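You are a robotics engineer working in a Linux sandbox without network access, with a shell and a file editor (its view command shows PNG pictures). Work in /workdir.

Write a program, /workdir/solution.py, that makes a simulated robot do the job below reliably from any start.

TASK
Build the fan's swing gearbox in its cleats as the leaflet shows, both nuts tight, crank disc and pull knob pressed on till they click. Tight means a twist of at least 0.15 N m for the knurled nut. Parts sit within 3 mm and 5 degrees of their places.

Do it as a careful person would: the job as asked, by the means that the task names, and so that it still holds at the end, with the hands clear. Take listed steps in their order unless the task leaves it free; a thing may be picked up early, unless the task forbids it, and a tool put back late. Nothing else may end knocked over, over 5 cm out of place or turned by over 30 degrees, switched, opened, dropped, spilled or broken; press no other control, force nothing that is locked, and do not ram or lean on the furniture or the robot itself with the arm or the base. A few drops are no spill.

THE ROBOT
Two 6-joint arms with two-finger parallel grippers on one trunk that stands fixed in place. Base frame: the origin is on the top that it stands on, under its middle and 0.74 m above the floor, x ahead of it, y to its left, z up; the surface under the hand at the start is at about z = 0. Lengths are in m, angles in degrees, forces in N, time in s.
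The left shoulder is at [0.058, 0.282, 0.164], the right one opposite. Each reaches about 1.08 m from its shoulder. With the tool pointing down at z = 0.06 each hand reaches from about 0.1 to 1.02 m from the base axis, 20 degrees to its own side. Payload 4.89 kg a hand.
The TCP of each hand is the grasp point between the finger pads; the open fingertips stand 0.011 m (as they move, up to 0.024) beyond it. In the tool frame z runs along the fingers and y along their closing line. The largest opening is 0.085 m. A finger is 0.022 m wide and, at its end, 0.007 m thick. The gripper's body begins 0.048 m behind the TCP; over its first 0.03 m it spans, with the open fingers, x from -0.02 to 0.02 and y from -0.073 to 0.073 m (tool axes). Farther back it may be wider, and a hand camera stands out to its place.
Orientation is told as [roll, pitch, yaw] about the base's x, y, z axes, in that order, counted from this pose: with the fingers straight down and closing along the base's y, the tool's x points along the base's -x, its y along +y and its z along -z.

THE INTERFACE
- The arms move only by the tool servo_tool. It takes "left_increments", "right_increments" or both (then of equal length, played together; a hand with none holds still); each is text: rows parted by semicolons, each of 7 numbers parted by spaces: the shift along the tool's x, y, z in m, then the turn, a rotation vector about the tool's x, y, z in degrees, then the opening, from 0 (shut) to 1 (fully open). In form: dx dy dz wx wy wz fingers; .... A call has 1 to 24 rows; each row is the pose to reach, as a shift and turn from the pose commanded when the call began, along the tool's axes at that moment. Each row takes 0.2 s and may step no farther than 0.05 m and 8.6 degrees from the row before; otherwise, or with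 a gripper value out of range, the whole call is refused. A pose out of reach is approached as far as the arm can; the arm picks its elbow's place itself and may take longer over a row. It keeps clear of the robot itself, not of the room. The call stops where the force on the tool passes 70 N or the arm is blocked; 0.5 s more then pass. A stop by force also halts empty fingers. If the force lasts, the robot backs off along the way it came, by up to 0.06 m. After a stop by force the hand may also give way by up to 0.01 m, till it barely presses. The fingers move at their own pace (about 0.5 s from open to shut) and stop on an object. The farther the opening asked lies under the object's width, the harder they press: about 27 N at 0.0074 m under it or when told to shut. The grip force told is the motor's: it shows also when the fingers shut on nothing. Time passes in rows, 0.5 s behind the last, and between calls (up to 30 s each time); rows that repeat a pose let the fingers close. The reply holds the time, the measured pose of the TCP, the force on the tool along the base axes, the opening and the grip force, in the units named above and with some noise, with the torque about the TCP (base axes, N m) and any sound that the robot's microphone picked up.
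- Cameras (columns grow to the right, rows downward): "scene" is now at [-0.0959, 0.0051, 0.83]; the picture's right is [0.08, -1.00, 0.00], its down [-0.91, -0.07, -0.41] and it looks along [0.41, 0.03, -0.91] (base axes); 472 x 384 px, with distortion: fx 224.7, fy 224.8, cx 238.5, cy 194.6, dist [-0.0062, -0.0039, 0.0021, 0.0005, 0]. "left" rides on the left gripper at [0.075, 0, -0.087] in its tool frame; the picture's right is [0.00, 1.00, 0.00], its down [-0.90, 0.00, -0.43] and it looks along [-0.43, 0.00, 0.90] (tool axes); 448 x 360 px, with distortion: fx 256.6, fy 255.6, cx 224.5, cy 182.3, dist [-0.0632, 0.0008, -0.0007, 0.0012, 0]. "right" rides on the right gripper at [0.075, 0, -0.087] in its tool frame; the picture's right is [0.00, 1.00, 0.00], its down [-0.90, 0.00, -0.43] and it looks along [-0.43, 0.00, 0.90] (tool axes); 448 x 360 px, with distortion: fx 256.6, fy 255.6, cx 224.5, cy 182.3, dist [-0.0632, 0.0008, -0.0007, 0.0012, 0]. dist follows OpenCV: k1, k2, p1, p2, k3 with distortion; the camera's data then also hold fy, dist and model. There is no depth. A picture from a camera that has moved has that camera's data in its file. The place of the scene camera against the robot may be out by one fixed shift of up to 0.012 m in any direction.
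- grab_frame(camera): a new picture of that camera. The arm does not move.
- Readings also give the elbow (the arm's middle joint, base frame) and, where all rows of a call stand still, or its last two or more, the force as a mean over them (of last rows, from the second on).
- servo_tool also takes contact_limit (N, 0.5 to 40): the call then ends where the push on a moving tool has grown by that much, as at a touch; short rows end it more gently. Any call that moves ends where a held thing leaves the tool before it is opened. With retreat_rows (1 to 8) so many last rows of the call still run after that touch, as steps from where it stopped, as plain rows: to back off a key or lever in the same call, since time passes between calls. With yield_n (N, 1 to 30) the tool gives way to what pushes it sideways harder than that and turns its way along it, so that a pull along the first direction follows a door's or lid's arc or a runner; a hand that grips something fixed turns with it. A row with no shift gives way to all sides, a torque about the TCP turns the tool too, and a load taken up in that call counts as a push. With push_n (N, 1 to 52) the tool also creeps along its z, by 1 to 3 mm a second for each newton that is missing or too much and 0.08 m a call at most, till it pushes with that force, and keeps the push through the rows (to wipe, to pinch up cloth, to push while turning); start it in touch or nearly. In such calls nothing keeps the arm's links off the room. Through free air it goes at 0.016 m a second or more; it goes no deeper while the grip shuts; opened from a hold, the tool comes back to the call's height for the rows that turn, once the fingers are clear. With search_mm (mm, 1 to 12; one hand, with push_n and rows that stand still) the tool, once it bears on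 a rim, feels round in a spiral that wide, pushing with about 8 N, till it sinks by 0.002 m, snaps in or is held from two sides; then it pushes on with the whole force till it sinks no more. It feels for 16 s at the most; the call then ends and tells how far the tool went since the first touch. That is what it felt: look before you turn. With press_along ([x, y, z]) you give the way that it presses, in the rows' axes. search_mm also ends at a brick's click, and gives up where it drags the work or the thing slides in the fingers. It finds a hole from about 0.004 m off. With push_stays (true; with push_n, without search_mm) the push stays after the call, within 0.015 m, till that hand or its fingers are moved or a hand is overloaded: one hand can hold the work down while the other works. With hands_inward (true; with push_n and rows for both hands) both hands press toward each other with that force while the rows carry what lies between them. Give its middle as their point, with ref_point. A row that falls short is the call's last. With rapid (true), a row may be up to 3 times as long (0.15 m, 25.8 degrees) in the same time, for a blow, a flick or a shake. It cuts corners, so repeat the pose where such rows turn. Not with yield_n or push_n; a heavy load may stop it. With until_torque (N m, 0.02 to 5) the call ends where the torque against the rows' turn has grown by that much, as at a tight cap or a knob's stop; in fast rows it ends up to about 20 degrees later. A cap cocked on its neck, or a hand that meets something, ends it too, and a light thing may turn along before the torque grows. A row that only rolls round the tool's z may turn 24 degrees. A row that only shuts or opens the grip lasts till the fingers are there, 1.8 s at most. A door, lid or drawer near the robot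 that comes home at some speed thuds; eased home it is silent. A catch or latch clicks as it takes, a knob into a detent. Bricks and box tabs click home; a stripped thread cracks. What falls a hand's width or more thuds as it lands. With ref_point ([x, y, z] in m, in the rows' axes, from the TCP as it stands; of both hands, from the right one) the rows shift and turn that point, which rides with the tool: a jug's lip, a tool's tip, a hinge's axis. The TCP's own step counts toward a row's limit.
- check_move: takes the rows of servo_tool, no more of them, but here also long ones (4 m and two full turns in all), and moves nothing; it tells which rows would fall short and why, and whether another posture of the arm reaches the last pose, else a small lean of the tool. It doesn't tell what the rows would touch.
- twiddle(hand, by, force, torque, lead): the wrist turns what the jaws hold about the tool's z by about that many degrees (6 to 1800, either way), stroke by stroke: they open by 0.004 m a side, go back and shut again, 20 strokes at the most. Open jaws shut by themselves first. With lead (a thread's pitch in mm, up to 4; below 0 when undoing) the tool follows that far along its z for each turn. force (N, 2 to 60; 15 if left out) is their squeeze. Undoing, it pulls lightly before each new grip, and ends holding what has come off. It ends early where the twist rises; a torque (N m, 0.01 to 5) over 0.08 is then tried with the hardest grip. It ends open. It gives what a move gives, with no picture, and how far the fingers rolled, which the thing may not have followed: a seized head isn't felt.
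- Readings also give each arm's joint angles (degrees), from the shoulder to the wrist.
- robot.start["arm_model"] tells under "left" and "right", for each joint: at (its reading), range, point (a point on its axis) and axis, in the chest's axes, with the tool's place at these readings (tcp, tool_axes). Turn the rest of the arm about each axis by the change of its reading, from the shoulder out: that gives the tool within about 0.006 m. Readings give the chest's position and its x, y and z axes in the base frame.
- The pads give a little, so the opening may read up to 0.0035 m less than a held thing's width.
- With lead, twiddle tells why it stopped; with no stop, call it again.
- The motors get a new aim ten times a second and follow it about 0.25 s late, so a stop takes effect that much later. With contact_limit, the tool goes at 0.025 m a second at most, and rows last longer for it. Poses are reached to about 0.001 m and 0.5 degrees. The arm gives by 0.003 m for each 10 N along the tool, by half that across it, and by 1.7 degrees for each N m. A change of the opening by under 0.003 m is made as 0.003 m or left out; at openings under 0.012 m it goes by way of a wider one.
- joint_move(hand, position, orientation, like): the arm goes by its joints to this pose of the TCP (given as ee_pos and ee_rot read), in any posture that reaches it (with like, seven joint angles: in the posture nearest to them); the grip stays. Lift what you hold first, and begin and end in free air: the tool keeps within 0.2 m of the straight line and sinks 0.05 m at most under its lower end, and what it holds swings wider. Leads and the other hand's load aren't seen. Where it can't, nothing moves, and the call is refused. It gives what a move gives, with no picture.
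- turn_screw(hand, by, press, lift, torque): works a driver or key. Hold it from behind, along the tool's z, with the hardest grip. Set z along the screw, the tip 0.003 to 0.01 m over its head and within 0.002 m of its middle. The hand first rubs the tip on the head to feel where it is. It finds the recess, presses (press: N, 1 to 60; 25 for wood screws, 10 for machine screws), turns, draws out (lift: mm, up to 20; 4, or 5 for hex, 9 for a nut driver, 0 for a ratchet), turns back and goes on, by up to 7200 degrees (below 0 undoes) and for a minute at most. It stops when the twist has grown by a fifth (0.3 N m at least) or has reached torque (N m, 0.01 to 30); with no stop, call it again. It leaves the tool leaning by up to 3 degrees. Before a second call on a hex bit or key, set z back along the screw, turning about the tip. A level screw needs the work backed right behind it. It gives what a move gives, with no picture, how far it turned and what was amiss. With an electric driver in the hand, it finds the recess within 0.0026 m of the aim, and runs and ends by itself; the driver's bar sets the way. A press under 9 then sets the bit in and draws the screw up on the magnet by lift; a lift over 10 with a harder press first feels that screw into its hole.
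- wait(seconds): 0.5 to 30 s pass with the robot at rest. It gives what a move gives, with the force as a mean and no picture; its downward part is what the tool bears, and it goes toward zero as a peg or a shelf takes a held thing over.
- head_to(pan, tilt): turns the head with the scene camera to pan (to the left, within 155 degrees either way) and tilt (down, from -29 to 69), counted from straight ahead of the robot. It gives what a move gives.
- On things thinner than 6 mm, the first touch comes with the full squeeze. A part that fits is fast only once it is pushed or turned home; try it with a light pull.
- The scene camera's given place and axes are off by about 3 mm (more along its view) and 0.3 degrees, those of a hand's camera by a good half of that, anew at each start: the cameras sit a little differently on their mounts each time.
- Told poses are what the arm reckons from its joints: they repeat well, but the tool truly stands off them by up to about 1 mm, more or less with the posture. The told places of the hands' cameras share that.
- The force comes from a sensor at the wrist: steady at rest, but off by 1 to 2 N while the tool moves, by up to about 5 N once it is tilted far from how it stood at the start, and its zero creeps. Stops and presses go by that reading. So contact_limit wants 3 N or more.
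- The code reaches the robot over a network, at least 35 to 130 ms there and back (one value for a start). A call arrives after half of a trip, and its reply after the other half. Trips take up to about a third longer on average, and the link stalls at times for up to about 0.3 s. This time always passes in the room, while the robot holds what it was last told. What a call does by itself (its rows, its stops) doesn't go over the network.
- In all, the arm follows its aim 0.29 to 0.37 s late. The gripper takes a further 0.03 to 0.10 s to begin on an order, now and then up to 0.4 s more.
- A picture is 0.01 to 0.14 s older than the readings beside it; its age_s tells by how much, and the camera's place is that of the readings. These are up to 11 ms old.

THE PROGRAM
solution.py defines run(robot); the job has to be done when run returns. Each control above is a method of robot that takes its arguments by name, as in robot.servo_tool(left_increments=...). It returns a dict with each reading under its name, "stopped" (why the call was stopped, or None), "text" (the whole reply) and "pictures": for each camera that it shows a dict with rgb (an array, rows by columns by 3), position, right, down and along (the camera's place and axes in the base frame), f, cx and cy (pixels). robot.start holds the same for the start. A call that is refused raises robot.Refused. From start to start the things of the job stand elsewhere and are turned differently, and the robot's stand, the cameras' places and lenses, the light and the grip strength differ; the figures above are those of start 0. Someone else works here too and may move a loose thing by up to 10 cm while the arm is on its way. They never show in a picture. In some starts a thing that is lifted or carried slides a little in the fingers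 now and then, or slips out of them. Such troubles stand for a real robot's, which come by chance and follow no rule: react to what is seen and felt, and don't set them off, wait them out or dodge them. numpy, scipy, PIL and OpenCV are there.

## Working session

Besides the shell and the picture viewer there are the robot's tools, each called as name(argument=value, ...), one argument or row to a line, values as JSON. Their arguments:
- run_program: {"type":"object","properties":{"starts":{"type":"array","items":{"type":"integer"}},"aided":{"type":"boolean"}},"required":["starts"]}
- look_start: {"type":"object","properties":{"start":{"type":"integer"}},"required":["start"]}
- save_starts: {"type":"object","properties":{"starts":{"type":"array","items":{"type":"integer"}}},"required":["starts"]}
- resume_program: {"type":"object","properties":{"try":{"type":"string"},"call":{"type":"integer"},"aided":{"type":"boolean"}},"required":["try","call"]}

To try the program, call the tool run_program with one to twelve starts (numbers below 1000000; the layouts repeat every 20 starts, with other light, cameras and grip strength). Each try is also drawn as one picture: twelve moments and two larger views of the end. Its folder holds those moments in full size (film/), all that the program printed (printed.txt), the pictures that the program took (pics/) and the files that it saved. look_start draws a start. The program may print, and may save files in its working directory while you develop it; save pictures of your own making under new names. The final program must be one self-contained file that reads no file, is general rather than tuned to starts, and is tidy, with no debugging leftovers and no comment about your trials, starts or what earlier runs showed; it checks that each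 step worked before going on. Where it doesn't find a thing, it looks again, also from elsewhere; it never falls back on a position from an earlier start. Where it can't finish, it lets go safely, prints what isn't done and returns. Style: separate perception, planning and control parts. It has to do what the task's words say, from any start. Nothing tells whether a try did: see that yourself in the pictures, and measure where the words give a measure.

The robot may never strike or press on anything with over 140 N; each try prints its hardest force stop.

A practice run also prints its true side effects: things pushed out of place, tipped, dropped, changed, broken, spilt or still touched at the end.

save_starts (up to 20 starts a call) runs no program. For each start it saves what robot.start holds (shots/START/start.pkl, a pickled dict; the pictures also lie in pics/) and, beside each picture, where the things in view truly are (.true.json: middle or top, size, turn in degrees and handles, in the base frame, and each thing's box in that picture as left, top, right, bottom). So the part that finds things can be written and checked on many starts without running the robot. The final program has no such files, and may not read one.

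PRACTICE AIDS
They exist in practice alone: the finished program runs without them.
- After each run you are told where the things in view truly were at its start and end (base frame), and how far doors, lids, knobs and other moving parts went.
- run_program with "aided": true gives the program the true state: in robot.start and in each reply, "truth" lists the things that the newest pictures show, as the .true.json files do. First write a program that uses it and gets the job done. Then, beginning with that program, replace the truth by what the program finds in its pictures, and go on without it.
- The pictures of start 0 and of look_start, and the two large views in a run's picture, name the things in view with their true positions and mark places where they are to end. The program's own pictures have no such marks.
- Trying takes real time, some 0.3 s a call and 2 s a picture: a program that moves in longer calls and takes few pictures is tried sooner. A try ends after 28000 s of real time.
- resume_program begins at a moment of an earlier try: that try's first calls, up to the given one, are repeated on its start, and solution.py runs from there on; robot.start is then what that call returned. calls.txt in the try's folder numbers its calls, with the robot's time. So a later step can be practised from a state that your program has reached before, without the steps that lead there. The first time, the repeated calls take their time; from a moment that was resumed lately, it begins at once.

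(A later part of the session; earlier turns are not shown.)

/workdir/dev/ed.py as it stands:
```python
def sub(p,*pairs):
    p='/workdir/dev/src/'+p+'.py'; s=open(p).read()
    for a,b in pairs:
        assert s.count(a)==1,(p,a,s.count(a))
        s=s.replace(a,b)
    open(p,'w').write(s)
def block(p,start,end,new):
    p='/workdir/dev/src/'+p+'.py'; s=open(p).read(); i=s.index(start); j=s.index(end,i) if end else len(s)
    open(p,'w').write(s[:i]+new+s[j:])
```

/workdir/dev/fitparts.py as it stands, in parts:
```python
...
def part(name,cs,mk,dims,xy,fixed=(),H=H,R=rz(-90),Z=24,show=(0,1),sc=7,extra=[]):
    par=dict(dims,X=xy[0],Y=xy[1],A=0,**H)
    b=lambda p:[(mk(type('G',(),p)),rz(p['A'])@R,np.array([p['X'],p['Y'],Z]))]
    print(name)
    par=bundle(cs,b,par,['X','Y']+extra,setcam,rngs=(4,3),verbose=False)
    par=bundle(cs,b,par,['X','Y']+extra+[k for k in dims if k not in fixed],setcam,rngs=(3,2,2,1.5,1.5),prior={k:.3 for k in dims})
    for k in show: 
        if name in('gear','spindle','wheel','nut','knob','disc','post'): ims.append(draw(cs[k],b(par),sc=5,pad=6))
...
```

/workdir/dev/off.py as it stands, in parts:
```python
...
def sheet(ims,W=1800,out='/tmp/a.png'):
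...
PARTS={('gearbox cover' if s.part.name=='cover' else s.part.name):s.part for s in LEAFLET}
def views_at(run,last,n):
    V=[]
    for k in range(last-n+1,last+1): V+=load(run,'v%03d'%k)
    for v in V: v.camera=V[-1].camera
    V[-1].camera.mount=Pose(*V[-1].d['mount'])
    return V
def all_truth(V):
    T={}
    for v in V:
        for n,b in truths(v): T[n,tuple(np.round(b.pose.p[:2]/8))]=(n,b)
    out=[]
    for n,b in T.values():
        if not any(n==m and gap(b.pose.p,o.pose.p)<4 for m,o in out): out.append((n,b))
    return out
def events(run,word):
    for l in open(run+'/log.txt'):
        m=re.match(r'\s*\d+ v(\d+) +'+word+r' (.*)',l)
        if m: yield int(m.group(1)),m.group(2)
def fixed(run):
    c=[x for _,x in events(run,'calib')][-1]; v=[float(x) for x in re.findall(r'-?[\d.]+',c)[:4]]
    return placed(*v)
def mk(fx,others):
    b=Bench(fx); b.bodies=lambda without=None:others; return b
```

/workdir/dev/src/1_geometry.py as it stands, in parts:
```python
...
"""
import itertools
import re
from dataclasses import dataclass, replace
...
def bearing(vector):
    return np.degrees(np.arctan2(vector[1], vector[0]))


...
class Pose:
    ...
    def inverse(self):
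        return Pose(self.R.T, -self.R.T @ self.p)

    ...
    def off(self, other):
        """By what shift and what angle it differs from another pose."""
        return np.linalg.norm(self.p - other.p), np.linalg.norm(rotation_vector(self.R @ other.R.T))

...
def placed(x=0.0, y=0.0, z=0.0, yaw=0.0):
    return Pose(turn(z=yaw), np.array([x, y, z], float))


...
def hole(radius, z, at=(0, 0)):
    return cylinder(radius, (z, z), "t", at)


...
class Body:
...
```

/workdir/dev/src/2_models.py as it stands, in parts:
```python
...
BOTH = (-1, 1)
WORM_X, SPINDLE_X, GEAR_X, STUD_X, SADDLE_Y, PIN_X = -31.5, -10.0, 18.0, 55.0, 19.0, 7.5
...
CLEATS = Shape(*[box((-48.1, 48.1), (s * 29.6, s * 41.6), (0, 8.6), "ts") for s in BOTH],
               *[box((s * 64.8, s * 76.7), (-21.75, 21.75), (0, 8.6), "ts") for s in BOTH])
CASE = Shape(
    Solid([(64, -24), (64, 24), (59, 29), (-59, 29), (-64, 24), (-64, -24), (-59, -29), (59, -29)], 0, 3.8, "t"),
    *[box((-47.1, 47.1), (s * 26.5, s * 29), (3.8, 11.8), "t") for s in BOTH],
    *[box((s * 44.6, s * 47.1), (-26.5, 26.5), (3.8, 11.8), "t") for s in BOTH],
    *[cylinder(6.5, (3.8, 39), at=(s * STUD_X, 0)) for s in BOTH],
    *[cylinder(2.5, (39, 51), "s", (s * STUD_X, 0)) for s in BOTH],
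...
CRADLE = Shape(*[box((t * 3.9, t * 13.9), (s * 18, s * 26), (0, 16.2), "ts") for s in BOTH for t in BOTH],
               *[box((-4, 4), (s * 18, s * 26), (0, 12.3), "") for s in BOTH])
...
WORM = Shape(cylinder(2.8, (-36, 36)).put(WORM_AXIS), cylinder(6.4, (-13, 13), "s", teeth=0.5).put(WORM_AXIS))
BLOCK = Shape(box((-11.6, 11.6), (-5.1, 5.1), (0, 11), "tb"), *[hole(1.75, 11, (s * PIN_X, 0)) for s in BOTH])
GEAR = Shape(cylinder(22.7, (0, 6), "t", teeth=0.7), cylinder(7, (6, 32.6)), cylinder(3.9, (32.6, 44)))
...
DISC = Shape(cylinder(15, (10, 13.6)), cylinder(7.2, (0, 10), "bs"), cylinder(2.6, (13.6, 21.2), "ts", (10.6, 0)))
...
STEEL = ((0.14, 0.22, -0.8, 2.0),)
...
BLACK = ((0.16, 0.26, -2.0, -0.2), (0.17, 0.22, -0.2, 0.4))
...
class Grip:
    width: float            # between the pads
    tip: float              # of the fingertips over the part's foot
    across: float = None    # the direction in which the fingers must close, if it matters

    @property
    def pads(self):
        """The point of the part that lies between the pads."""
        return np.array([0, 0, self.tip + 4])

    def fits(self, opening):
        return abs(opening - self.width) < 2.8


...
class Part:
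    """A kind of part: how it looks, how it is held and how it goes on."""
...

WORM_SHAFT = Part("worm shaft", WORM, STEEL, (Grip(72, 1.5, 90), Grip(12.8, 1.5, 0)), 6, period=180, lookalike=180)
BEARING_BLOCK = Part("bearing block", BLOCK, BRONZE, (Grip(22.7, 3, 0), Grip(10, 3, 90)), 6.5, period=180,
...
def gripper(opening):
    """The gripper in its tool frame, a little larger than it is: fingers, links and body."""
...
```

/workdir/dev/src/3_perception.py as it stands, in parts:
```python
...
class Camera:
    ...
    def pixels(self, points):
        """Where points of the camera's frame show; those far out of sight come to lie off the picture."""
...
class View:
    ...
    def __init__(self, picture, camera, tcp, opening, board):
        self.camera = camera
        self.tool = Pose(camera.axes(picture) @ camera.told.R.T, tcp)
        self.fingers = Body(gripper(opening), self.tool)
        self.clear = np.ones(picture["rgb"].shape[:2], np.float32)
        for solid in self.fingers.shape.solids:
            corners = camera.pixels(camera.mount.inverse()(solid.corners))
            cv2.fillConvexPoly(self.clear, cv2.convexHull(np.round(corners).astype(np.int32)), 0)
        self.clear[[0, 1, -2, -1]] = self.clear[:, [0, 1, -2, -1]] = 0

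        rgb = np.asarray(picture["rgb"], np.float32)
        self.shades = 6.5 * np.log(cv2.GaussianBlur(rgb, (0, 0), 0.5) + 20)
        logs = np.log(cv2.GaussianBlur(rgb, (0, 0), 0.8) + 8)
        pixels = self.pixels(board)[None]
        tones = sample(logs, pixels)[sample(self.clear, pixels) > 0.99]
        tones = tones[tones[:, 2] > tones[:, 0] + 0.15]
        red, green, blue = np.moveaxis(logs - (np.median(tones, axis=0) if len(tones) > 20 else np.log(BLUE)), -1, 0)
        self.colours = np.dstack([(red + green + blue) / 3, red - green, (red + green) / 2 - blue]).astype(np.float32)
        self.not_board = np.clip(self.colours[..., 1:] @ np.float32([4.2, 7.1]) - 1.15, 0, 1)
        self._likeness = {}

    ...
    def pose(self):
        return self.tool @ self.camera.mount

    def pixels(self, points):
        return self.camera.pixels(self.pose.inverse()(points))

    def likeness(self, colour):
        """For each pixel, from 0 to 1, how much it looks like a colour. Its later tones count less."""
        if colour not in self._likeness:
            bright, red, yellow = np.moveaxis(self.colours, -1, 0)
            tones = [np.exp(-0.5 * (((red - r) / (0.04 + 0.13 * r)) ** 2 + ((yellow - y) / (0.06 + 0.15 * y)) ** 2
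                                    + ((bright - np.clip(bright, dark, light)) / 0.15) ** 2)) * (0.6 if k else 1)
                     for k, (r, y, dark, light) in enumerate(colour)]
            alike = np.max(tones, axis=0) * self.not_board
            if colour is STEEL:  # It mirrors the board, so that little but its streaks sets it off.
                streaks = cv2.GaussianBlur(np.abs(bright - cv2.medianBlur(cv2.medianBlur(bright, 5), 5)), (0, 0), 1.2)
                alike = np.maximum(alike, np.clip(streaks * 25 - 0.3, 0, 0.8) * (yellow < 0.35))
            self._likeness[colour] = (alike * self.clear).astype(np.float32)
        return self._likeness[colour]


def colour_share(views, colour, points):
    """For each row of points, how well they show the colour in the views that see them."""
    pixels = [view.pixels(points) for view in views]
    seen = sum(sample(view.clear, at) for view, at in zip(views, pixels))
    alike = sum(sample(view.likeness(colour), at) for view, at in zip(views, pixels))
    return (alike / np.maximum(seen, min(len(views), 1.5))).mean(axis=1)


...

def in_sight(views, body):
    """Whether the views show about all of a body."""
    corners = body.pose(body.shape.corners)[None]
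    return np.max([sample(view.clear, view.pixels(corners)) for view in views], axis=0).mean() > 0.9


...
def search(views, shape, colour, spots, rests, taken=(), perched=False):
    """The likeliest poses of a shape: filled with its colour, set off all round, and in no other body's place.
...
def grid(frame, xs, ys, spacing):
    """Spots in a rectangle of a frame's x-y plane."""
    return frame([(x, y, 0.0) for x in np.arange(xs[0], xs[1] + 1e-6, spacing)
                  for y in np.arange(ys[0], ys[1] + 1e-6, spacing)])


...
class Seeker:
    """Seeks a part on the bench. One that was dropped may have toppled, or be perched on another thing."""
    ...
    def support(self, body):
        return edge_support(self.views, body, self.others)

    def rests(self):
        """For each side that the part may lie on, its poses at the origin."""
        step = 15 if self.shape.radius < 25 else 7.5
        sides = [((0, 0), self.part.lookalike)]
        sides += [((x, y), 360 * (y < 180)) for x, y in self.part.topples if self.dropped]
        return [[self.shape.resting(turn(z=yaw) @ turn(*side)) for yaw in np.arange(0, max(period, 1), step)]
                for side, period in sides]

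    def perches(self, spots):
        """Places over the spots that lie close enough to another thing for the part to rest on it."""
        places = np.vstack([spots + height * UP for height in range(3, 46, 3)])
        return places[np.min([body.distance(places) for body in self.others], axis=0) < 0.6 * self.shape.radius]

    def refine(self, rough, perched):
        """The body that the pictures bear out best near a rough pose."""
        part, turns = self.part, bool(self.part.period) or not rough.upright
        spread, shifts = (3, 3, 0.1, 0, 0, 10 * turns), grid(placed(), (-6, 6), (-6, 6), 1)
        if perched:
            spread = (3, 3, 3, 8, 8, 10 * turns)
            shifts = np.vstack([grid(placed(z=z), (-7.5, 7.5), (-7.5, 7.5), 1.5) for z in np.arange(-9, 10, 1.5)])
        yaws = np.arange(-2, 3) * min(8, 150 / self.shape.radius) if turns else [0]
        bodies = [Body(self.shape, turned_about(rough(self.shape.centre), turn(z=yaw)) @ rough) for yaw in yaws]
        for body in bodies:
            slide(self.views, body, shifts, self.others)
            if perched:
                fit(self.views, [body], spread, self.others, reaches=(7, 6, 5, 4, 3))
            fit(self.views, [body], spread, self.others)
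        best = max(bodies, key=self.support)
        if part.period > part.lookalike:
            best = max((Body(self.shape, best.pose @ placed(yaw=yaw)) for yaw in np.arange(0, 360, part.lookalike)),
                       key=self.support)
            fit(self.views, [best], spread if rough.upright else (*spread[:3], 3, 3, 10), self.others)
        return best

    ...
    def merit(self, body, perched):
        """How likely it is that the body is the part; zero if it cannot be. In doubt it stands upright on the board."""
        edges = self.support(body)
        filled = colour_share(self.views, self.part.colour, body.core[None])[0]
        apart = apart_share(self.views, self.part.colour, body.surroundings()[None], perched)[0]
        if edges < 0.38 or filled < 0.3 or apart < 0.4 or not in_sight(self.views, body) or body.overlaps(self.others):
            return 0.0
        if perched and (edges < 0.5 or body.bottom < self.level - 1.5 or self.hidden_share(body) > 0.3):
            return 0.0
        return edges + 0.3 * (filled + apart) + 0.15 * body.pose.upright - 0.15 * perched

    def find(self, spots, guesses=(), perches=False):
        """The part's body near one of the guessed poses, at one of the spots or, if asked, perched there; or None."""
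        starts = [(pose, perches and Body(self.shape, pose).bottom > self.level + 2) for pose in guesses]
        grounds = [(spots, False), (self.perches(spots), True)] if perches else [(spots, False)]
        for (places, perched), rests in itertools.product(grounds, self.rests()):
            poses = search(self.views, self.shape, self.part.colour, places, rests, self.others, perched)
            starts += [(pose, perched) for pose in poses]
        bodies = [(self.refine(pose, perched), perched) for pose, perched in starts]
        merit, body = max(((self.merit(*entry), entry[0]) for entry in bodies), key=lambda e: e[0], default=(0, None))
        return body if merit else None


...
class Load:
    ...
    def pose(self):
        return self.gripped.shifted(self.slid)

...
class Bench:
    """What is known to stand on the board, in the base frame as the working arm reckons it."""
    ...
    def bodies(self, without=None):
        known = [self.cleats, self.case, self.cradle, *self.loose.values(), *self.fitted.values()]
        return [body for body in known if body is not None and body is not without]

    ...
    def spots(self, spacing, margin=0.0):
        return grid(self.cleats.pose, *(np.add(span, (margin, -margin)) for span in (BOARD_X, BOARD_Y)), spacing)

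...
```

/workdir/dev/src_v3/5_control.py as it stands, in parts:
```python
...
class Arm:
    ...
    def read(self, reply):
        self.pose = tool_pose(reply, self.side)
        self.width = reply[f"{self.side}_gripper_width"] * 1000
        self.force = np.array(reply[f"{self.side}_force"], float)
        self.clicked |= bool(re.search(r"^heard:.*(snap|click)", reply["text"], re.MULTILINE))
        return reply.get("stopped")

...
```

View /tmp/a.png

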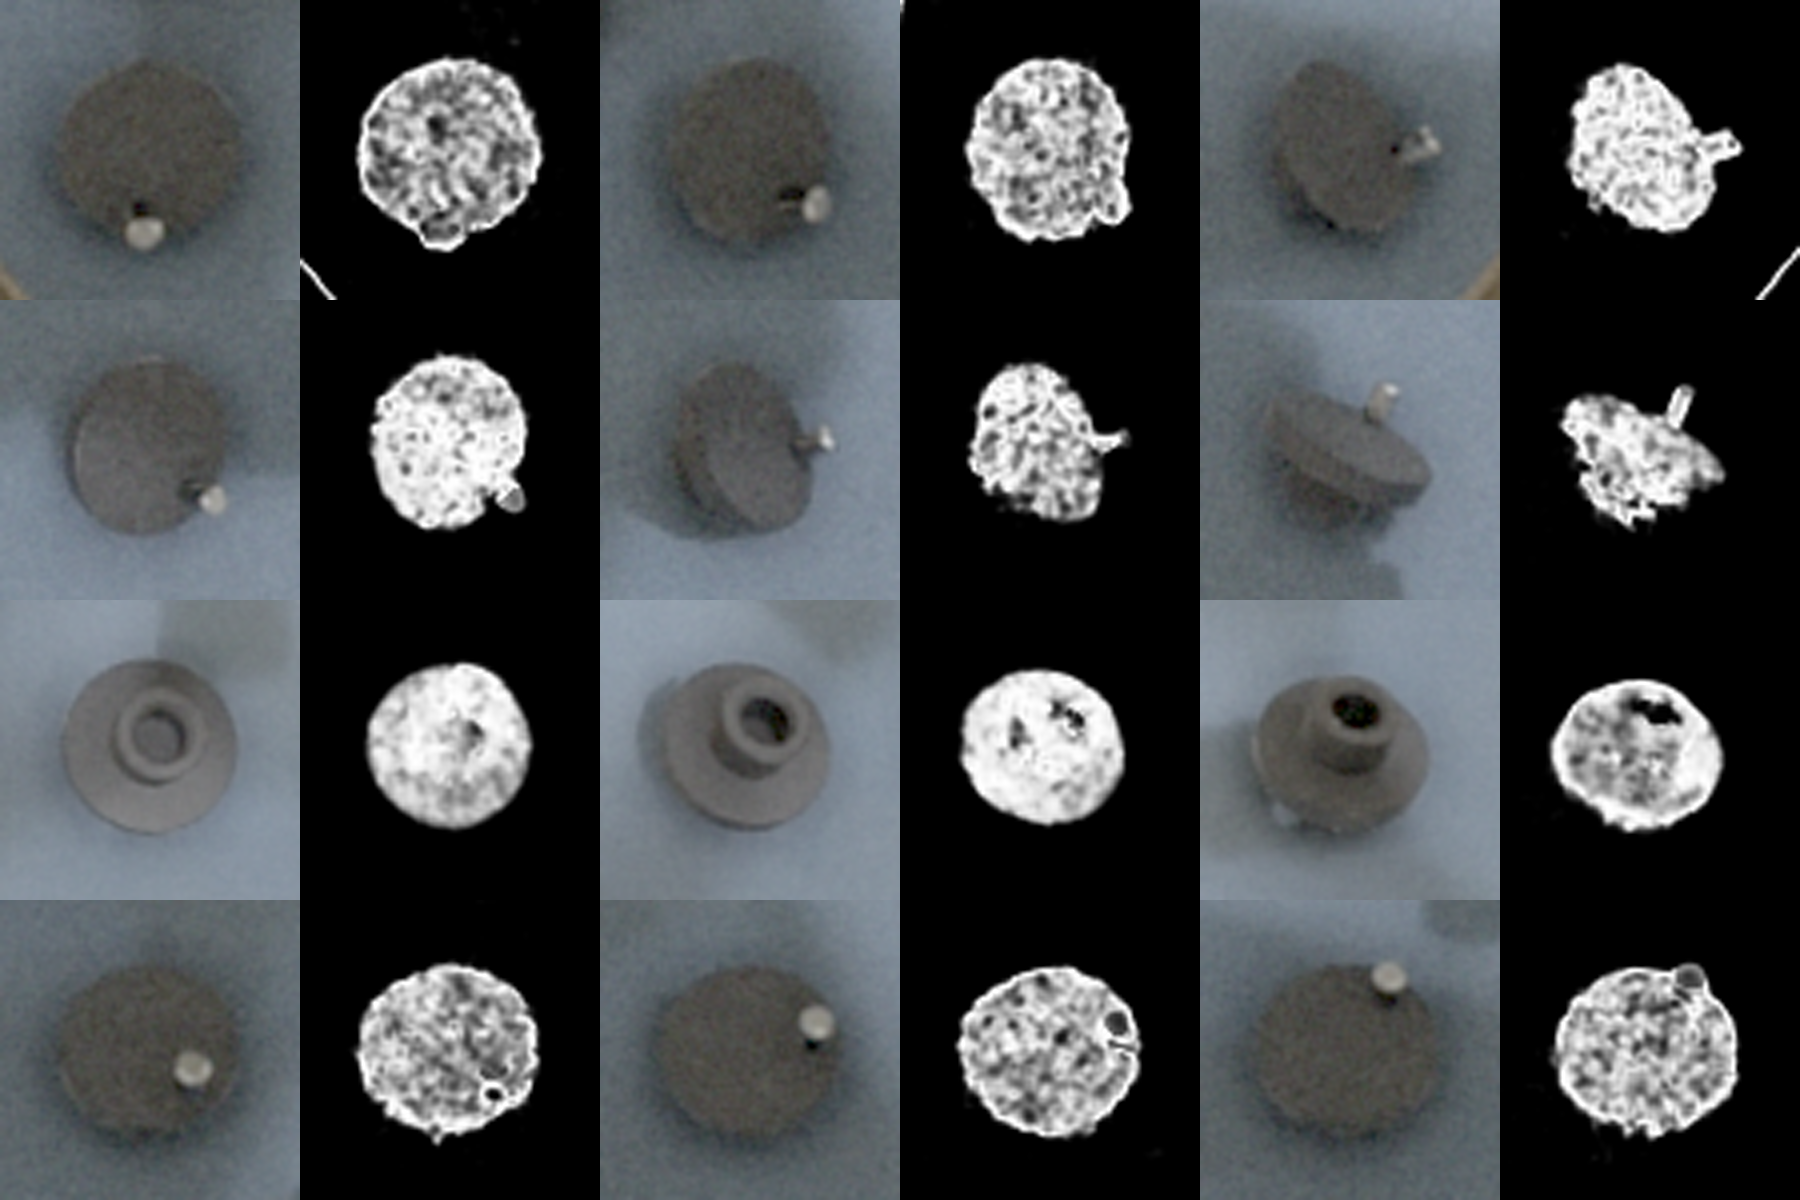

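```bash
cd /workdir && cp -r dev/src dev/src_v4 && python - <<'E'
exec(open('dev/ed.py').read())
sub('3_perception',
('''        self.fingers = Body(gripper(opening), self.tool)
        self.clear = np.ones(picture["rgb"].shape[:2], np.float32)
        for solid in self.fingers.shape.solids:
            corners = camera.pixels(camera.mount.inverse()(solid.corners))
            cv2.fillConvexPoly(self.clear, cv2.convexHull(np.round(corners).astype(np.int32)), 0)
''','''        self.size = picture["rgb"].shape[:2]
        self.clear = 1 - self.covered(Body(gripper(opening), self.tool))
'''),
('''    def likeness(self, colour):
''','''    def covered(self, *bodies, margin=0):
        """For each pixel, 1 if it shows one of the bodies or lies within so many pixels of that, else 0."""
        mask = np.zeros(self.size, np.uint8)
        for body in bodies:
            for solid in body.shape.solids:
                corners = np.round(self.pixels(body.pose(solid.corners))).astype(np.int32)
                cv2.fillConvexPoly(mask, cv2.convexHull(corners), 1)
        return cv2.dilate(mask, np.ones((2 * margin + 1,) * 2, np.uint8)).astype(np.float32)

    def likeness(self, colour):
'''),
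('''def in_sight(views, body):
''','''def silhouette_share(views, colour, body, others):
    """How well the body's silhouette agrees with what is not bare board around it, away from the other bodies."""
    both = either = 0.0
    for view in views:
        window = view.covered(body, margin=10) * view.clear * (1 - view.covered(*others, margin=2))
        drawn, shown = view.covered(body), np.maximum(view.not_board, view.likeness(colour))
        both += np.sum(window * np.minimum(drawn, shown))
        either += np.sum(window * np.maximum(drawn, shown))
    return both / max(either, 1.0)


def in_sight(views, body):
'''))
E
cat > /tmp/w6.py <<'E'
exec(open('/workdir/dev/off.py').read())
for run,k in(('runs/023_start1',252),('runs/022_start15',184),('runs/023_start4',237),('runs/023_start1',235)):
    fx=fixed(run); V=views_at(run,k,3); T=all_truth(V); name='crank disc'
    t=[t for v in V for t in v.d['truth'] if name in t['name']][0]
    others=[Body(CLEATS,fx),Body(CASE,fx)]+[b for n,b in T if n not in(name,'gear case')]
    S=Seeker(V,PARTS[name],mk(fx,others),True); spots=grid(placed(t['centre'][0]*1000,t['centre'][1]*1000,fx.p[2]),(-24,24),(-24,24),2)
    print(run,k,t['tilt'])
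    for rests in S.rests():
        P=search(V,DISC,BLACK,spots,rests,others); print('  search',[round(bearing(p.R[:,2])) for p in P],end=' : ')
        for r in rests[::2]:
            p=search(V,DISC,BLACK,spots,[r],others)
            if not p: continue
            b=S.refine(p[0],False); print('%d>%d e%.2f s%.2f'%(bearing(r.R[:,2]),bearing(b.pose.R[:,2]),S.support(b),silhouette_share(V,BLACK,b,others)),end=' | ')
        print()
E
python /tmp/w6.py
```

```text
runs/023_start1 252 49
  search [0, 0, 0] : 0>0 e0.41 s0.82 | 
  search [165, -165, 0] : 180>-164 e0.43 s0.79 | -150>-130 e0.50 s0.91 | -120>-122 e0.48 s0.90 | -90>-100 e0.43 s0.76 | -60>-68 e0.38 s0.77 | -29>-31 e0.35 s0.47 | 0>-18 e0.35 s0.58 | 30>35 e0.35 s0.53 | 59>80 e0.38 s0.69 | 89>109 e0.43 s0.75 | 120>109 e0.42 s0.75 | 149>157 e0.42 s0.78 | 
  search [-30, -30, 30] : 180>161 e0.39 s0.64 | -150>-176 e0.36 s0.58 | -120>-106 e0.37 s0.65 | -90>-58 e0.41 s0.80 | -60>-55 e0.41 s0.80 | -29>-1 e0.42 s0.81 | 0>26 e0.43 s0.83 | 30>20 e0.43 s0.82 | 59>65 e0.42 s0.79 | 89>94 e0.37 s0.68 | 120>104 e0.42 s0.69 | 149>154 e0.40 s0.65 | 
runs/022_start15 184 49
  search [0, 0, 0] : 0>0 e0.40 s0.66 | 
  search [-75, 45, 120] : 180>162 e0.40 s0.64 | -150>-138 e0.40 s0.68 | -120>-88 e0.61 s0.79 | -90>-86 e0.64 s0.79 | -60>-85 e0.63 s0.80 | -29>-47 e0.36 s0.63 | 0>8 e0.37 s0.52 | 30>28 e0.37 s0.55 | 59>70 e0.35 s0.50 | 89>110 e0.37 s0.63 | 120>137 e0.43 s0.66 | 149>145 e0.43 s0.67 | 
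  search [-135, -30, -75] : 180>172 e0.34 s0.59 | -150>-143 e0.33 s0.60 | -120>-104 e0.32 s0.59 | -90>-74 e0.39 s0.64 | -60>-74 e0.38 s0.64 | -29>2 e0.39 s0.68 | 0>6 e0.40 s0.68 | 30>7 e0.39 s0.67 | 59>69 e0.37 s0.69 | 89>106 e0.38 s0.63 | 120>108 e0.37 s0.63 | 149>122 e0.37 s0.61 | 
runs/023_start4 237 161
  search [0, 0, 0] : 0>0 e0.39 s0.76 | 
  search [75, -75, 15] : 180>161 e0.40 s0.76 | -150>-151 e0.40 s0.72 | -120>-142 e0.39 s0.71 | -90>-112 e0.35 s0.70 | -60>-78 e0.32 s0.74 | -29>-42 e0.28 s0.68 | 0>4 e0.33 s0.49 | 30>12 e0.31 s0.56 | 59>73 e0.30 s0.62 | 89>96 e0.36 s0.70 | 120>138 e0.36 s0.69 | 149>161 e0.40 s0.76 | 
  search [-30, 0, 180] : 180>112 e0.54 s0.86 | -150>-169 e0.37 s0.83 | -120>-96 e0.38 s0.82 | -90>-95 e0.38 s0.82 | -60>-6 e0.48 s0.81 | -29>18 e0.54 s0.81 | 0>40 e0.58 s0.82 | 30>63 e0.63 s0.83 | 59>79 e0.72 s0.84 | 89>79 e0.73 s0.83 | 120>80 e0.72 s0.84 | 149>84 e0.70 s0.85 | 
runs/023_start1 235 0
  search [0, 0, 0] : 0>0 e0.57 s0.94 | 
  search [-150, 90, 0] : 180>179 e0.42 s0.86 | -150>-131 e0.40 s0.80 | -120>-133 e0.40 s0.80 | -90>-87 e0.37 s0.75 | -60>-74 e0.38 s0.70 | -29>-11 e0.35 s0.65 | 0>18 e0.33 s0.65 | 30>39 e0.35 s0.54 | 59>74 e0.37 s0.60 | 89>105 e0.38 s0.70 | 120>105 e0.39 s0.70 | 149>161 e0.41 s0.85 | 
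  search [-105, 75, 165] : 180>-177 e0.38 s0.59 | -150>-135 e0.38 s0.65 | -120>-102 e0.38 s0.81 | -90>-97 e0.37 s0.82 | -60>-40 e0.43 s0.88 | -29>-39 e0.42 s0.88 | 0>18 e0.42 s0.87 | 30>16 e0.42 s0.88 | 59>62 e0.41 s0.78 | 89>87 e0.39 s0.82 | 120>122 e0.39 s0.79 | 149>140 e0.37 s0.81 | 
```

```bash
cd /workdir && grep -A3 "INJECTED" runs/02[23]_start*/log.txt | grep misfit | awk '{f=$1; $1="";$2="";$3=""; print f,$0}' | sed -E 's/runs\/(0..)_start([0-9]+)\/log.txt[-: ]*[0-9]* +(misfit)?/\1.\2 /; s/(None|\[).* TRUE/TRUE/' | sort -k2,3 | awk '{printf "%s; ", $0} END {print ""}' | sed 's/TRUE //g; s/yaw -\?[0-9]* //g'
```

```text
022.10  bearing block [397, 75] z24 tilt 180; 022.5  bearing block [211, 178] z24 tilt 0; 022.5  bearing block [211, 47] z47 tilt 0; 023.1  bearing block [261, 244] z24 tilt 0; 023.13  bearing block [262, 115] z24 tilt 0; 023.17  bearing block [261, -4] z47 tilt 0; 023.2  bearing block [260, 46] z47 tilt 0; 023.4  bearing block [331, 22] z24 tilt 0; 023.5  bearing block [211, 47] z47 tilt 0; 022.14  clutch ring [377, 84] z24 tilt 0; 022.5  clutch ring [223, 207] z24 tilt 0; 022.7  clutch ring [271, 158] z24 tilt 0; 022.8  clutch ring [279, 157] z24 tilt 0; 023.3  clutch ring [254, 56] z24 tilt 180; 023.6  clutch ring [281, 187] z24 tilt 0; 023.9  clutch ring [287, 195] z24 tilt 0; 022.5  cover [253, -110] z24 tilt 0; 022.7  cover [304, -159] z24 tilt 0; 022.8  cover [304, -160] z24 tilt 0; 023.13  cover [303, -156] z24 tilt 0; 023.4  cover [309, -171] z24 tilt 0; 022.10  knurled nut [380, -144] z24 tilt 0; 022.14  knurled nut [242, -90] z66 tilt 0; 022.7  knurled nut [261, -241] z24 tilt 0; 022.8  knurled nut [261, -274] z24 tilt 180; 023.2  knurled nut [306, -199] z24 tilt 0; 023.5  knurled nut [216, -224] z24 tilt 0; 022.15  large crank gear [382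, 75] z24 tilt 0; 022.5  large crank gear [258, 116] z24 tilt 0; 022.7  large crank gear [308, 66] z24 tilt 0; 023.3  large crank gear [250, 98] z24 tilt 0; 023.6  large crank gear [319, 86] z24 tilt 0; 023.9  large crank gear [310, 68] z24 tilt 0; 022.5  pinion spindle [256, 165] z24 tilt 0; 022.7  pinion spindle [305, 114] z24 tilt 0; 022.9  pinion spindle [345, 75] z21 tilt 94; 023.1  pinion spindle [314, 232] z24 tilt 0; 023.13  pinion spindle [321, 149] z24 tilt 0; 023.4  pinion spindle [317, 139] z24 tilt 0; 022.2  worm shaft [226, 142] z33 tilt 131; 023.1  worm shaft [227, 176] z37 tilt 0; 023.11  worm shaft [225, 40] z30 tilt 119; 023.13  worm shaft [229, 76] z37 tilt 0; 023.15  worm shaft [244, 52] z22 tilt 116; 023.17  worm shaft [227, 55] z22 tilt 18; 023.3  worm shaft [208, 108] z21 tilt 130; 023.5  worm shaft [180, 108] z22 tilt 55; 023.6  worm shaft [232, 48] z21 tilt 44; 023.7  worm shaft [235, 37] z31 tilt 37; 023.9  worm shaft [228, 67] z23 tilt 83; 022.13  worm wheel [377, 67] z24 tilt 0; 022.5  worm wheel [275, 91] z24 tilt 0; 022.7  worm wheel [223, 159] z24 tilt 0; 022.8  worm wheel [223, 158] z24 tilt 0; 023.17  worm wheel [220, 200] z24 tilt 0; 023.2  worm wheel [217, 263] z24 tilt 0; 023.5  worm wheel [260, 80] z24 tilt 0; 023.1 cover [307, -65] z24 tilt 0; 022.15 crank disc [375, -155] z17 tilt 49; 022.5 crank disc [168, -107] z24 tilt 0; 022.7 crank disc [218, -159] z24 tilt 0; 023.1 crank disc [196, -41] z16 tilt 49; 023.13 crank disc [222, -142] z24 tilt 0; 023.4 crank disc [266, -152] z16 tilt 161; 022.5 knurled nut [192, -40] z66 tilt 0; 022.5 knurled nut [211, -192] z24 tilt 0; 022.7 knurled nut [242, -90] z66 tilt 0; 023.17 knurled nut [262, -242] z24 tilt 0; 023.3 knurled nut [191, -40] z66 tilt 0; 023.6 knurled nut [241, -90] z66 tilt 0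; 023.9 knurled nut [242, -90] z66 tilt 0; 022.13 pull knob [396, -144] z21 tilt 81; 022.5 pull knob [174, -147] z20 tilt 81; 022.7 pull knob [222, -171] z24 tilt 0; 023.17 pull knob [218, -210] z24 tilt 0; 023.2 pull knob [219, -156] z24 tilt 0; 023.5 pull knob [168, -157] z24 tilt 0; 
```

```bash
cd /workdir && grep "clutch ring" runs/023_start3/log.txt | cut -c1-170; grep "bearing block" runs/022_start10/log.txt | cut -c1-170 | head -8;  cat > /tmp/w7.py <<'E'
exec(open('/workdir/dev/off.py').read())
ims=[]
for run,name,idx in(('runs/023_start3','clutch ring',(0,1)),('runs/022_start10','bearing block',(0,1))):
  ks=[k for k,x in events(run,'confirm '+name)]
  for i in idx:
    V=views_at(run,ks[i],3); m=re.findall(r'TRUE \[(.*?)\]',[x for k,x in events(run,'confirm '+name)][i])[0]; p=np.array([*map(float,m.split(',')),30])
    for v in V:
        c=v.pixels(p[None])[0].astype(int); x0,y0=np.clip(c-25,0,[448-50,360-50]); s=np.s_[y0:y0+50,x0:x0+50]
        ims+=[cv2.resize((255*(v.d['pic']['rgb'][s][...,::-1]/255.)**.7).astype(np.uint8),None,fx=6,fy=6,interpolation=cv2.INTER_CUBIC)[::-1,::-1]]
sheet(ims)
E
python /tmp/w7.py
```

```text
 695 v121 confirm clutch ring 3 [236.5 270.   23.8] yaw 0.0 tilt 0.0 e0.87 c0.80 b0.99 TRUE [237, 270] z24 yaw -90 tilt 0
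 715 v122 take False clutch ring yaw -90 -> -90 lean 0 -> 0 hold [ 3.5  0.  25.8] w 31.9 call 999
 725 v125 confirm clutch ring 3 None
 735 v128 confirm clutch ring 3 [171.  290.1  23.8] yaw 0.0 tilt 0.0 e0.83 c0.66 b0.99 TRUE [171, 290] z24 yaw -86 tilt 0
 790 v130 take True clutch ring yaw -45 -> -45 lean 15 -> 15 hold [-2.   0.  27.6] w 20.0 call 1308
 812 v133 confirm clutch ring 3 [272.6  78.6  23.8] yaw 0.0 tilt 0.0 e0.85 c0.80 b0.99 TRUE [273, 79] z24 yaw -86 tilt 0
 831 v135 take True clutch ring yaw -90 -> -90 lean 0 -> 0 hold [ 3.5  0.  25.8] w 20.0 call 1337
 833 v135 INJECTED clutch ring 82
 847 v138 misfit clutch ring None case [-0.1 -0. ] -0.0  TRUE [254, 56] z24 yaw -108 tilt 180
 859 v142 misfit clutch ring None case [-0.1  0.1] -0.0  TRUE [254, 56] z24 yaw -108 tilt 180
 885 v150 confirm clutch ring 3 [253.   55.7  23.8] yaw 0.0 tilt 0.0 e0.84 c0.79 b1.00 TRUE [254, 56] z24 yaw -108 tilt 180
 904 v152 take True clutch ring yaw 0 -> 90 lean 0 -> 0 hold [-3.5  0.  25.8] w 20.3 call 1401
 930 v157 misfit clutch ring [0.3 0.5 0. ] 0.8deg e0.62 c0.66 case [-0.1  0. ] -0.1  TRUE [192, 25] z54 yaw -16 tilt 180
 930 v157 built clutch ring call 1421
1786 v239 worm shaft, bearing block, bearing block, large crank gear, pinion spindle, worm wheel, clutch ring, cover, knurled nut, knurled nut, crank disc, pull knob, The
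 179 v032 confirm bearing block 3 [261.8 150.4  23.8] yaw 89.6 tilt 0.0 e0.67 c0.73 b0.94 TRUE [262, 150] z24 yaw -90 tilt 0
 196 v034 take True bearing block yaw -0 -> 0 lean 0 -> 0 hold [ 0.   0.  26.8] w 22.8 call 148
 201 v034 INJECTED bearing block 60
 215 v037 misfit bearing block None case [-0.1 -0.1] -0.0  TRUE [397, 75] z24 yaw -90 tilt 180
 226 v041 misfit bearing block None case [-0.1 -0.1] -0.0  TRUE [397, 75] z24 yaw -90 tilt 180
 254 v049 confirm bearing block 3 [397.4  75.   23.8] yaw 89.7 tilt 0.0 e0.67 c0.73 b0.94 TRUE [397, 75] z24 yaw -90 tilt 180
 270 v051 take True bearing block yaw -0 -> 0 lean 0 -> 0 hold [ 0.   0.  26.8] w 22.8 call 214
 293 v056 misfit bearing block [-0.2 -0.   0.3] 1.0deg e0.68 c0.80 case [-0.1  0.1] -0.0  TRUE [261, -3] z47 yaw -90 tilt 180Traceback (most recent call last):
  File "/tmp/w7.py", line 6, in <module>
    V=views_at(run,ks[i],3); m=re.findall(r'TRUE \[(.*?)\]',[x for k,x in events(run,'confirm '+name)][i])[0]; p=np.array([*map(float,m.split(',')),30])
                               ~~~~~~~~~~~~~~~~~~~~~~~~~~~~~~~~~~~~~~~~~~~~~~~~~~~~~~~~~~~~~~~~~~~~~~~~~~~^^^
IndexError: list index out of range
```

View /tmp/a.png

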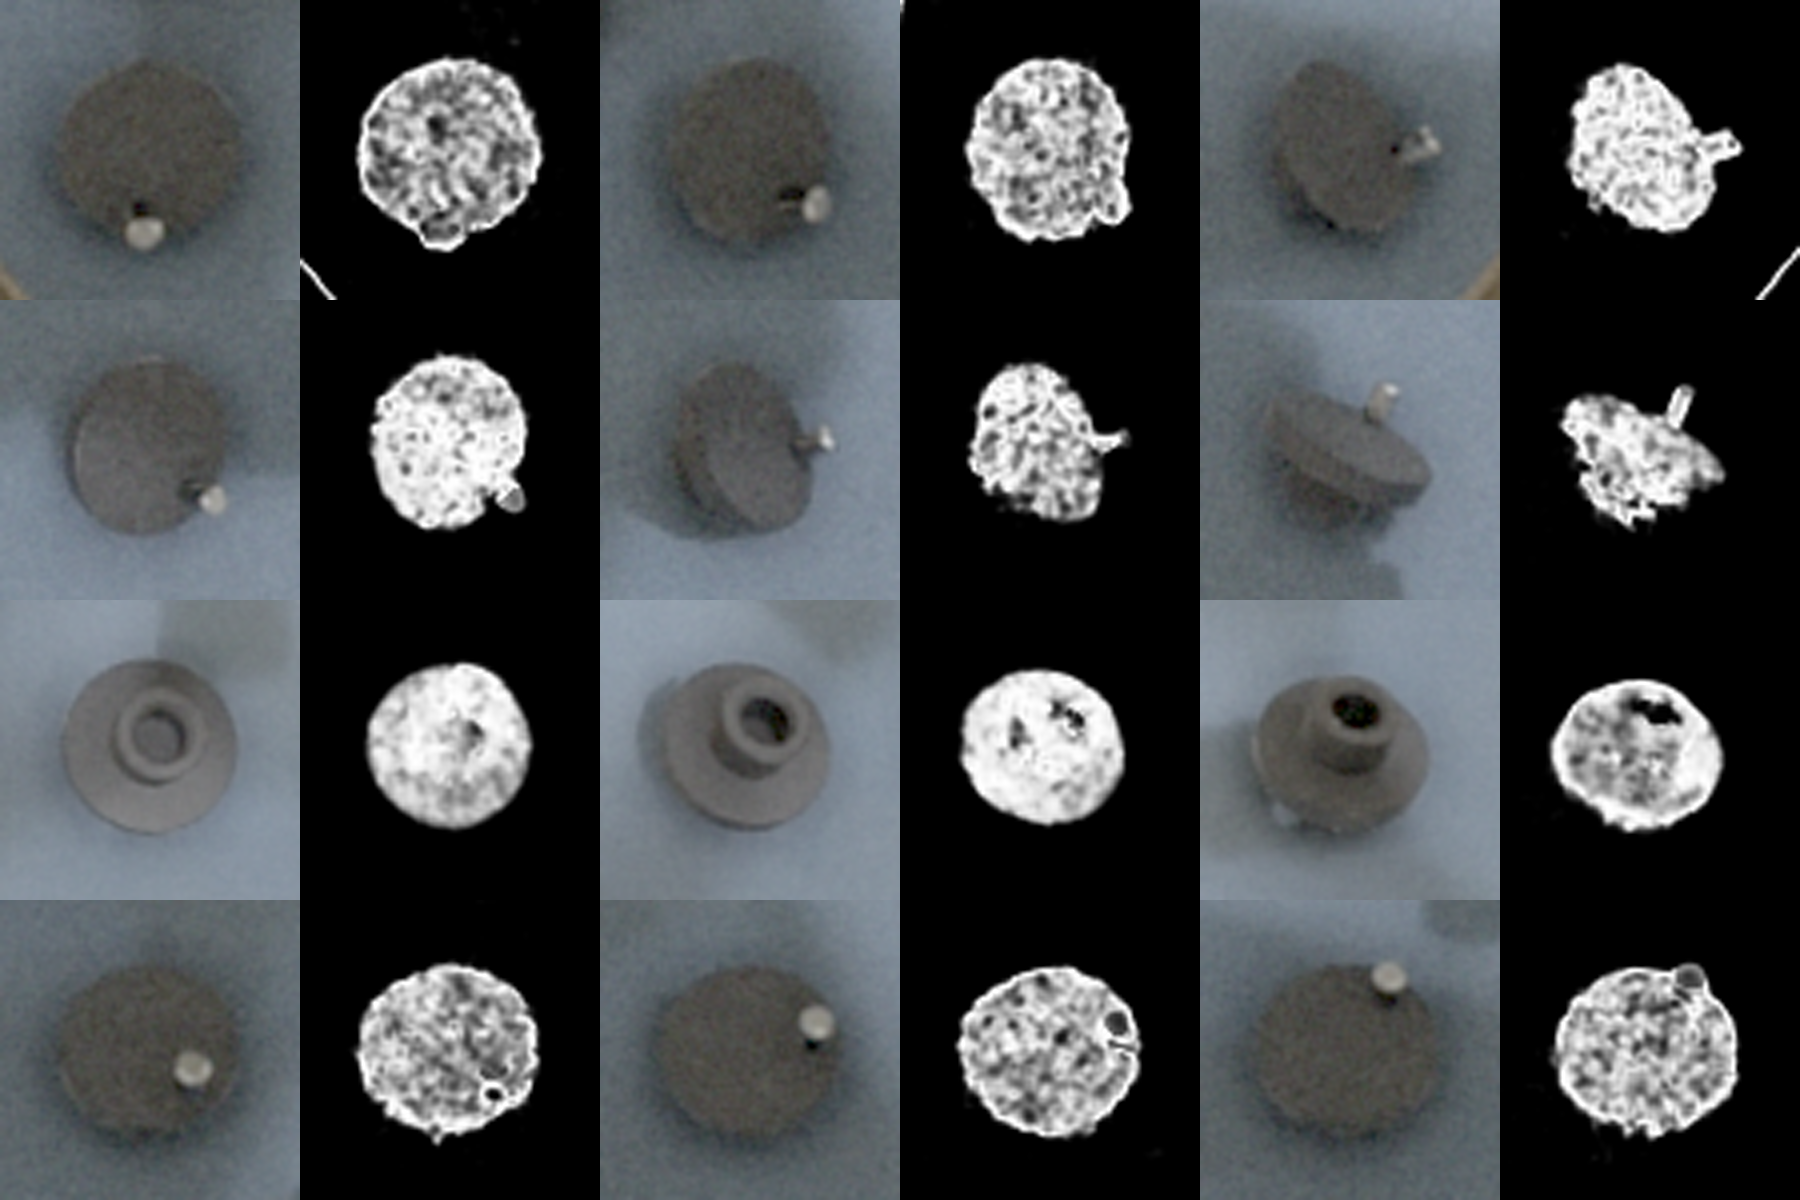

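```bash
cd /workdir && sed -i "s/'clutch ring',(0,1)/'clutch ring',(3,4)/; s/fx=6,fy=6/fx=5,fy=5/; s/sheet(ims)/sheet(ims,1500)/" /tmp/w7.py && python /tmp/w7.py
```

```text
(no output)
```

View /tmp/a.png

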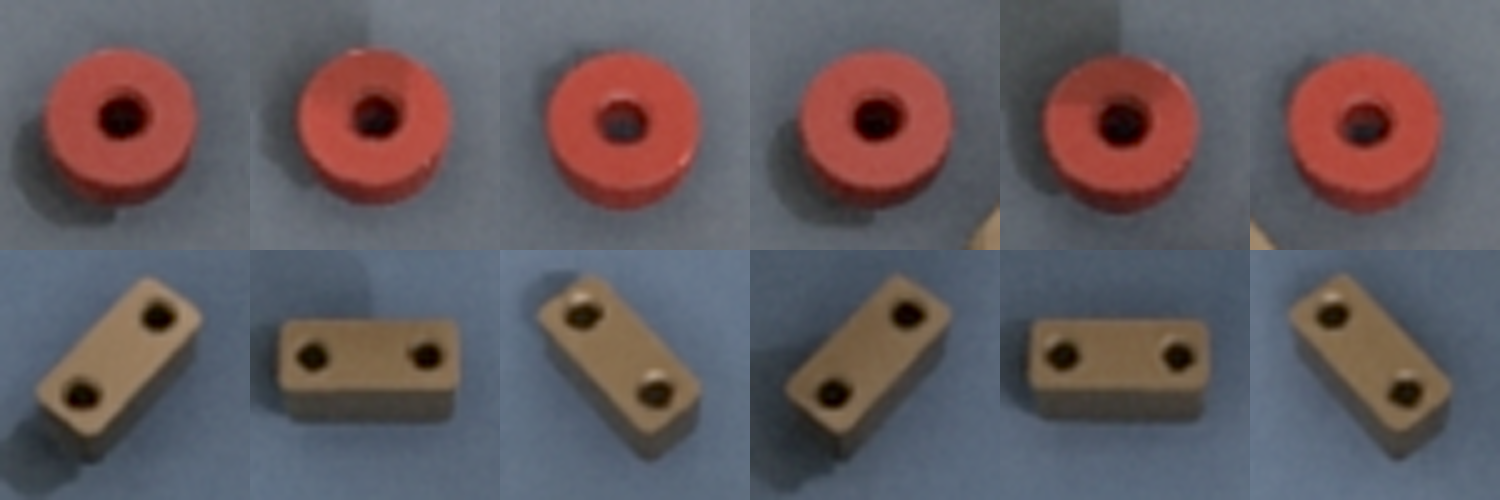

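```bash
cd /workdir && python - <<'E'
exec(open('dev/ed.py').read())
sub('1_geometry',("import itertools\n","import copy\nimport itertools\n"))
sub('2_models',
("*[hole(1.75, 11, (s * PIN_X, 0)) for s in BOTH])","\n              *[hole(1.75, z, (s * PIN_X, 0)) for s in BOTH for z in (0, 11)])"),
('"tb"), \n','"tb"),\n'),
("""if it matters

""","""if it matters
    y: float = 0.0          # where it lies along a part that is longer than a pad

"""),
("np.array([0, 0, self.tip + 4])","np.array([0, self.y, self.tip + 4])"),
("""Part("worm shaft", WORM, STEEL, (Grip(72, 1.5, 90), Grip(12.8, 1.5, 0)), 6, period=180, lookalike=180)""",
"""Part("worm shaft", WORM, STEEL, (Grip(72, 1.5, 90), Grip(12.8, 1.5, 0), Grip(5.6, 1.5, 0, -28),
                                              Grip(5.6, 1.5, 0, 28)), 6, period=180, lookalike=180)"""))
sub('3_perception',
('''        return self._likeness[colour]
''','''        return self._likeness[colour]

    def without(self, colour, bodies):
        """A copy in which those of the bodies that have about this colour no longer show it."""
        view, alike = copy.copy(self), self.likeness(colour)
        masks = [self.covered(body, margin=1) * self.clear for body in bodies]
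        masks = [mask for mask in masks if np.sum(mask * alike) > 0.3 * np.sum(mask)]
        view._likeness = {colour: alike * (sum(masks) == 0)}
        return view
'''),
('''    both = either = 0.0
    for view in views:
        window''','''    both, either = 20.0, 30.0  # Where nothing can be told, it agrees middlingly.
    for view in views:
        window'''),
("return both / max(either, 1.0)","return both / either"),
('''    def rests(self):
''','''    def match(self, body):
        """How well the pictures bear a body out. Edges alone may not tell which side of a dropped part is up."""
        return self.support(body) + (self.dropped and 1.5 * silhouette_share(self.views, self.part.colour, body, self.others))

    def rests(self):
'''),
('''if turns else [0]
''','''if turns else [0]
        if not rough.upright and not perched:
            yaws = np.arange(0, 360, 15)
'''),
("best = max(bodies, key=self.support)","best = max(bodies, key=self.match)"),
("return edges + 0.3 * (filled + apart)","return self.match(body) + 0.3 * (filled + apart)"),
('''        grounds = [(spots, False), (self.perches(spots), True)] if perches else [(spots, False)]
        for (places, perched), rests in itertools.product(grounds, self.rests()):
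            poses = search(self.views, self.shape, self.part.colour, places, rests, self.others, perched)
''','''        grounds = [(self.views, spots, False)]
        if perches:
            grounds += [([view.without(self.part.colour, self.others) for view in self.views], self.perches(spots), True)]
        for (views, places, perched), rests in itertools.product(grounds, self.rests()):
            poses = search(views, self.shape, self.part.colour, places, rests, self.others, perched)
'''))
E
cat > /tmp/w8.py <<'E'
exec(open('/workdir/dev/off.py').read())
import time
C=[('runs/023_start7',56,5,'worm shaft'),('runs/023_start11',56,5,'worm shaft'),('runs/023_start7',41,5,'worm shaft'),('runs/023_start11',51,5,'worm shaft'),('runs/023_start7',27,3,'worm shaft'),('runs/023_start11',27,3,'worm shaft'),('runs/022_start2',36,5,'worm shaft'),('runs/023_start1',252,3,'crank disc'),('runs/022_start15',184,3,'crank disc'),('runs/023_start4',237,3,'crank disc'),('runs/023_start1',235,3,'crank disc'),('runs/023_start4',244,3,'crank disc')]
for run,k,n,name in C[int(sys.argv[1])::2]:
    fx=fixed(run); V=views_at(run,k,n); T=all_truth(V)
    t=[t for v in V for t in v.d['truth'] if name in t['name']]
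    if not t: continue
    t=t[0]; others=[Body(CLEATS,fx),Body(CASE,fx),Body(CRADLE,fx@placed(-120,-15,0))]+[b for m,b in T if m not in(name,'gear case')]
    S=Seeker(V,PARTS[name],mk(fx,others),True); spots=grid(placed(t['centre'][0]*1000,t['centre'][1]*1000,fx.p[2]),(-24,24),(-24,24),2) if n==3 else Bench(fx).spots(3)
    t0=time.time(); b=S.find(spots,(),True)
    print(run,k,V[0].side,name,t['centre'],t['yaw'],t['tilt'],'->',b and(b.centre,round(b.pose.yaw),round(b.pose.tilt),round(bearing(b.pose.R[:,2])),'e%.2f m%.2f'%(S.support(b),S.match(b))),'%.0fs'%(time.time()-t0))
E
python /tmp/w8.py 0 & python /tmp/w8.py 1; wait
```

```text
runs/023_start7 56 left worm shaft [0.235, 0.037, 0.039] -83.0 37 -> None 14s
runs/023_start7 41 right worm shaft [0.235, 0.037, 0.039] -83.0 37 -> None 14s
runs/023_start7 27 left worm shaft [0.235, 0.037, 0.039] -83.0 37 -> (array([234.73,  37.19,  40.52]), 97, 1, 23, 'e0.69 m1.60') 3s
runs/022_start2 36 left worm shaft [0.226, 0.142, 0.043] 105.0 131 -> (array([225.93, 142.85,  43.49]), 104, 2, -120, 'e0.51 m1.31') 11s
runs/022_start15 184 right crank disc [0.375, -0.155, 0.037] -74.0 49 -> (array([ 374.85, -154.69,   36.78]), -77, 49, -87, 'e0.64 m1.83') 8s
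runs/023_start1 235 right crank disc [0.217, -0.06, 0.035] -90.0 0 -> (array([216.6 , -59.85,  35.  ]), -89, 0, 0, 'e0.57 m1.97') 8s
runs/023_start11 56 left worm shaft [0.225, 0.04, 0.039] 70.0 119 -> None 15s
runs/023_start11 51 left worm shaft [0.225, 0.04, 0.039] 70.0 119 -> None 14s
runs/023_start11 27 left worm shaft [0.225, 0.04, 0.039] 70.0 119 -> (array([225.28,  40.81,  39.34]), 72, 2, 3, 'e0.61 m1.61') 3s
runs/023_start1 252 right crank disc [0.196, -0.041, 0.037] -141.0 49 -> (array([195.72, -42.59,  35.13]), -163, 0, 0, 'e0.44 m1.67') 12s
runs/023_start4 237 right crank disc [0.265, -0.156, 0.032] 83.0 161 -> (array([ 265.66, -155.9 ,   31.7 ]), -104, 162, 80, 'e0.73 m1.97') 8s
runs/023_start4 244 right crank disc [0.265, -0.159, 0.032] 83.0 161 -> (array([ 264.99, -159.13,   31.71]), -103, 162, 80, 'e0.65 m1.88') 8s
```

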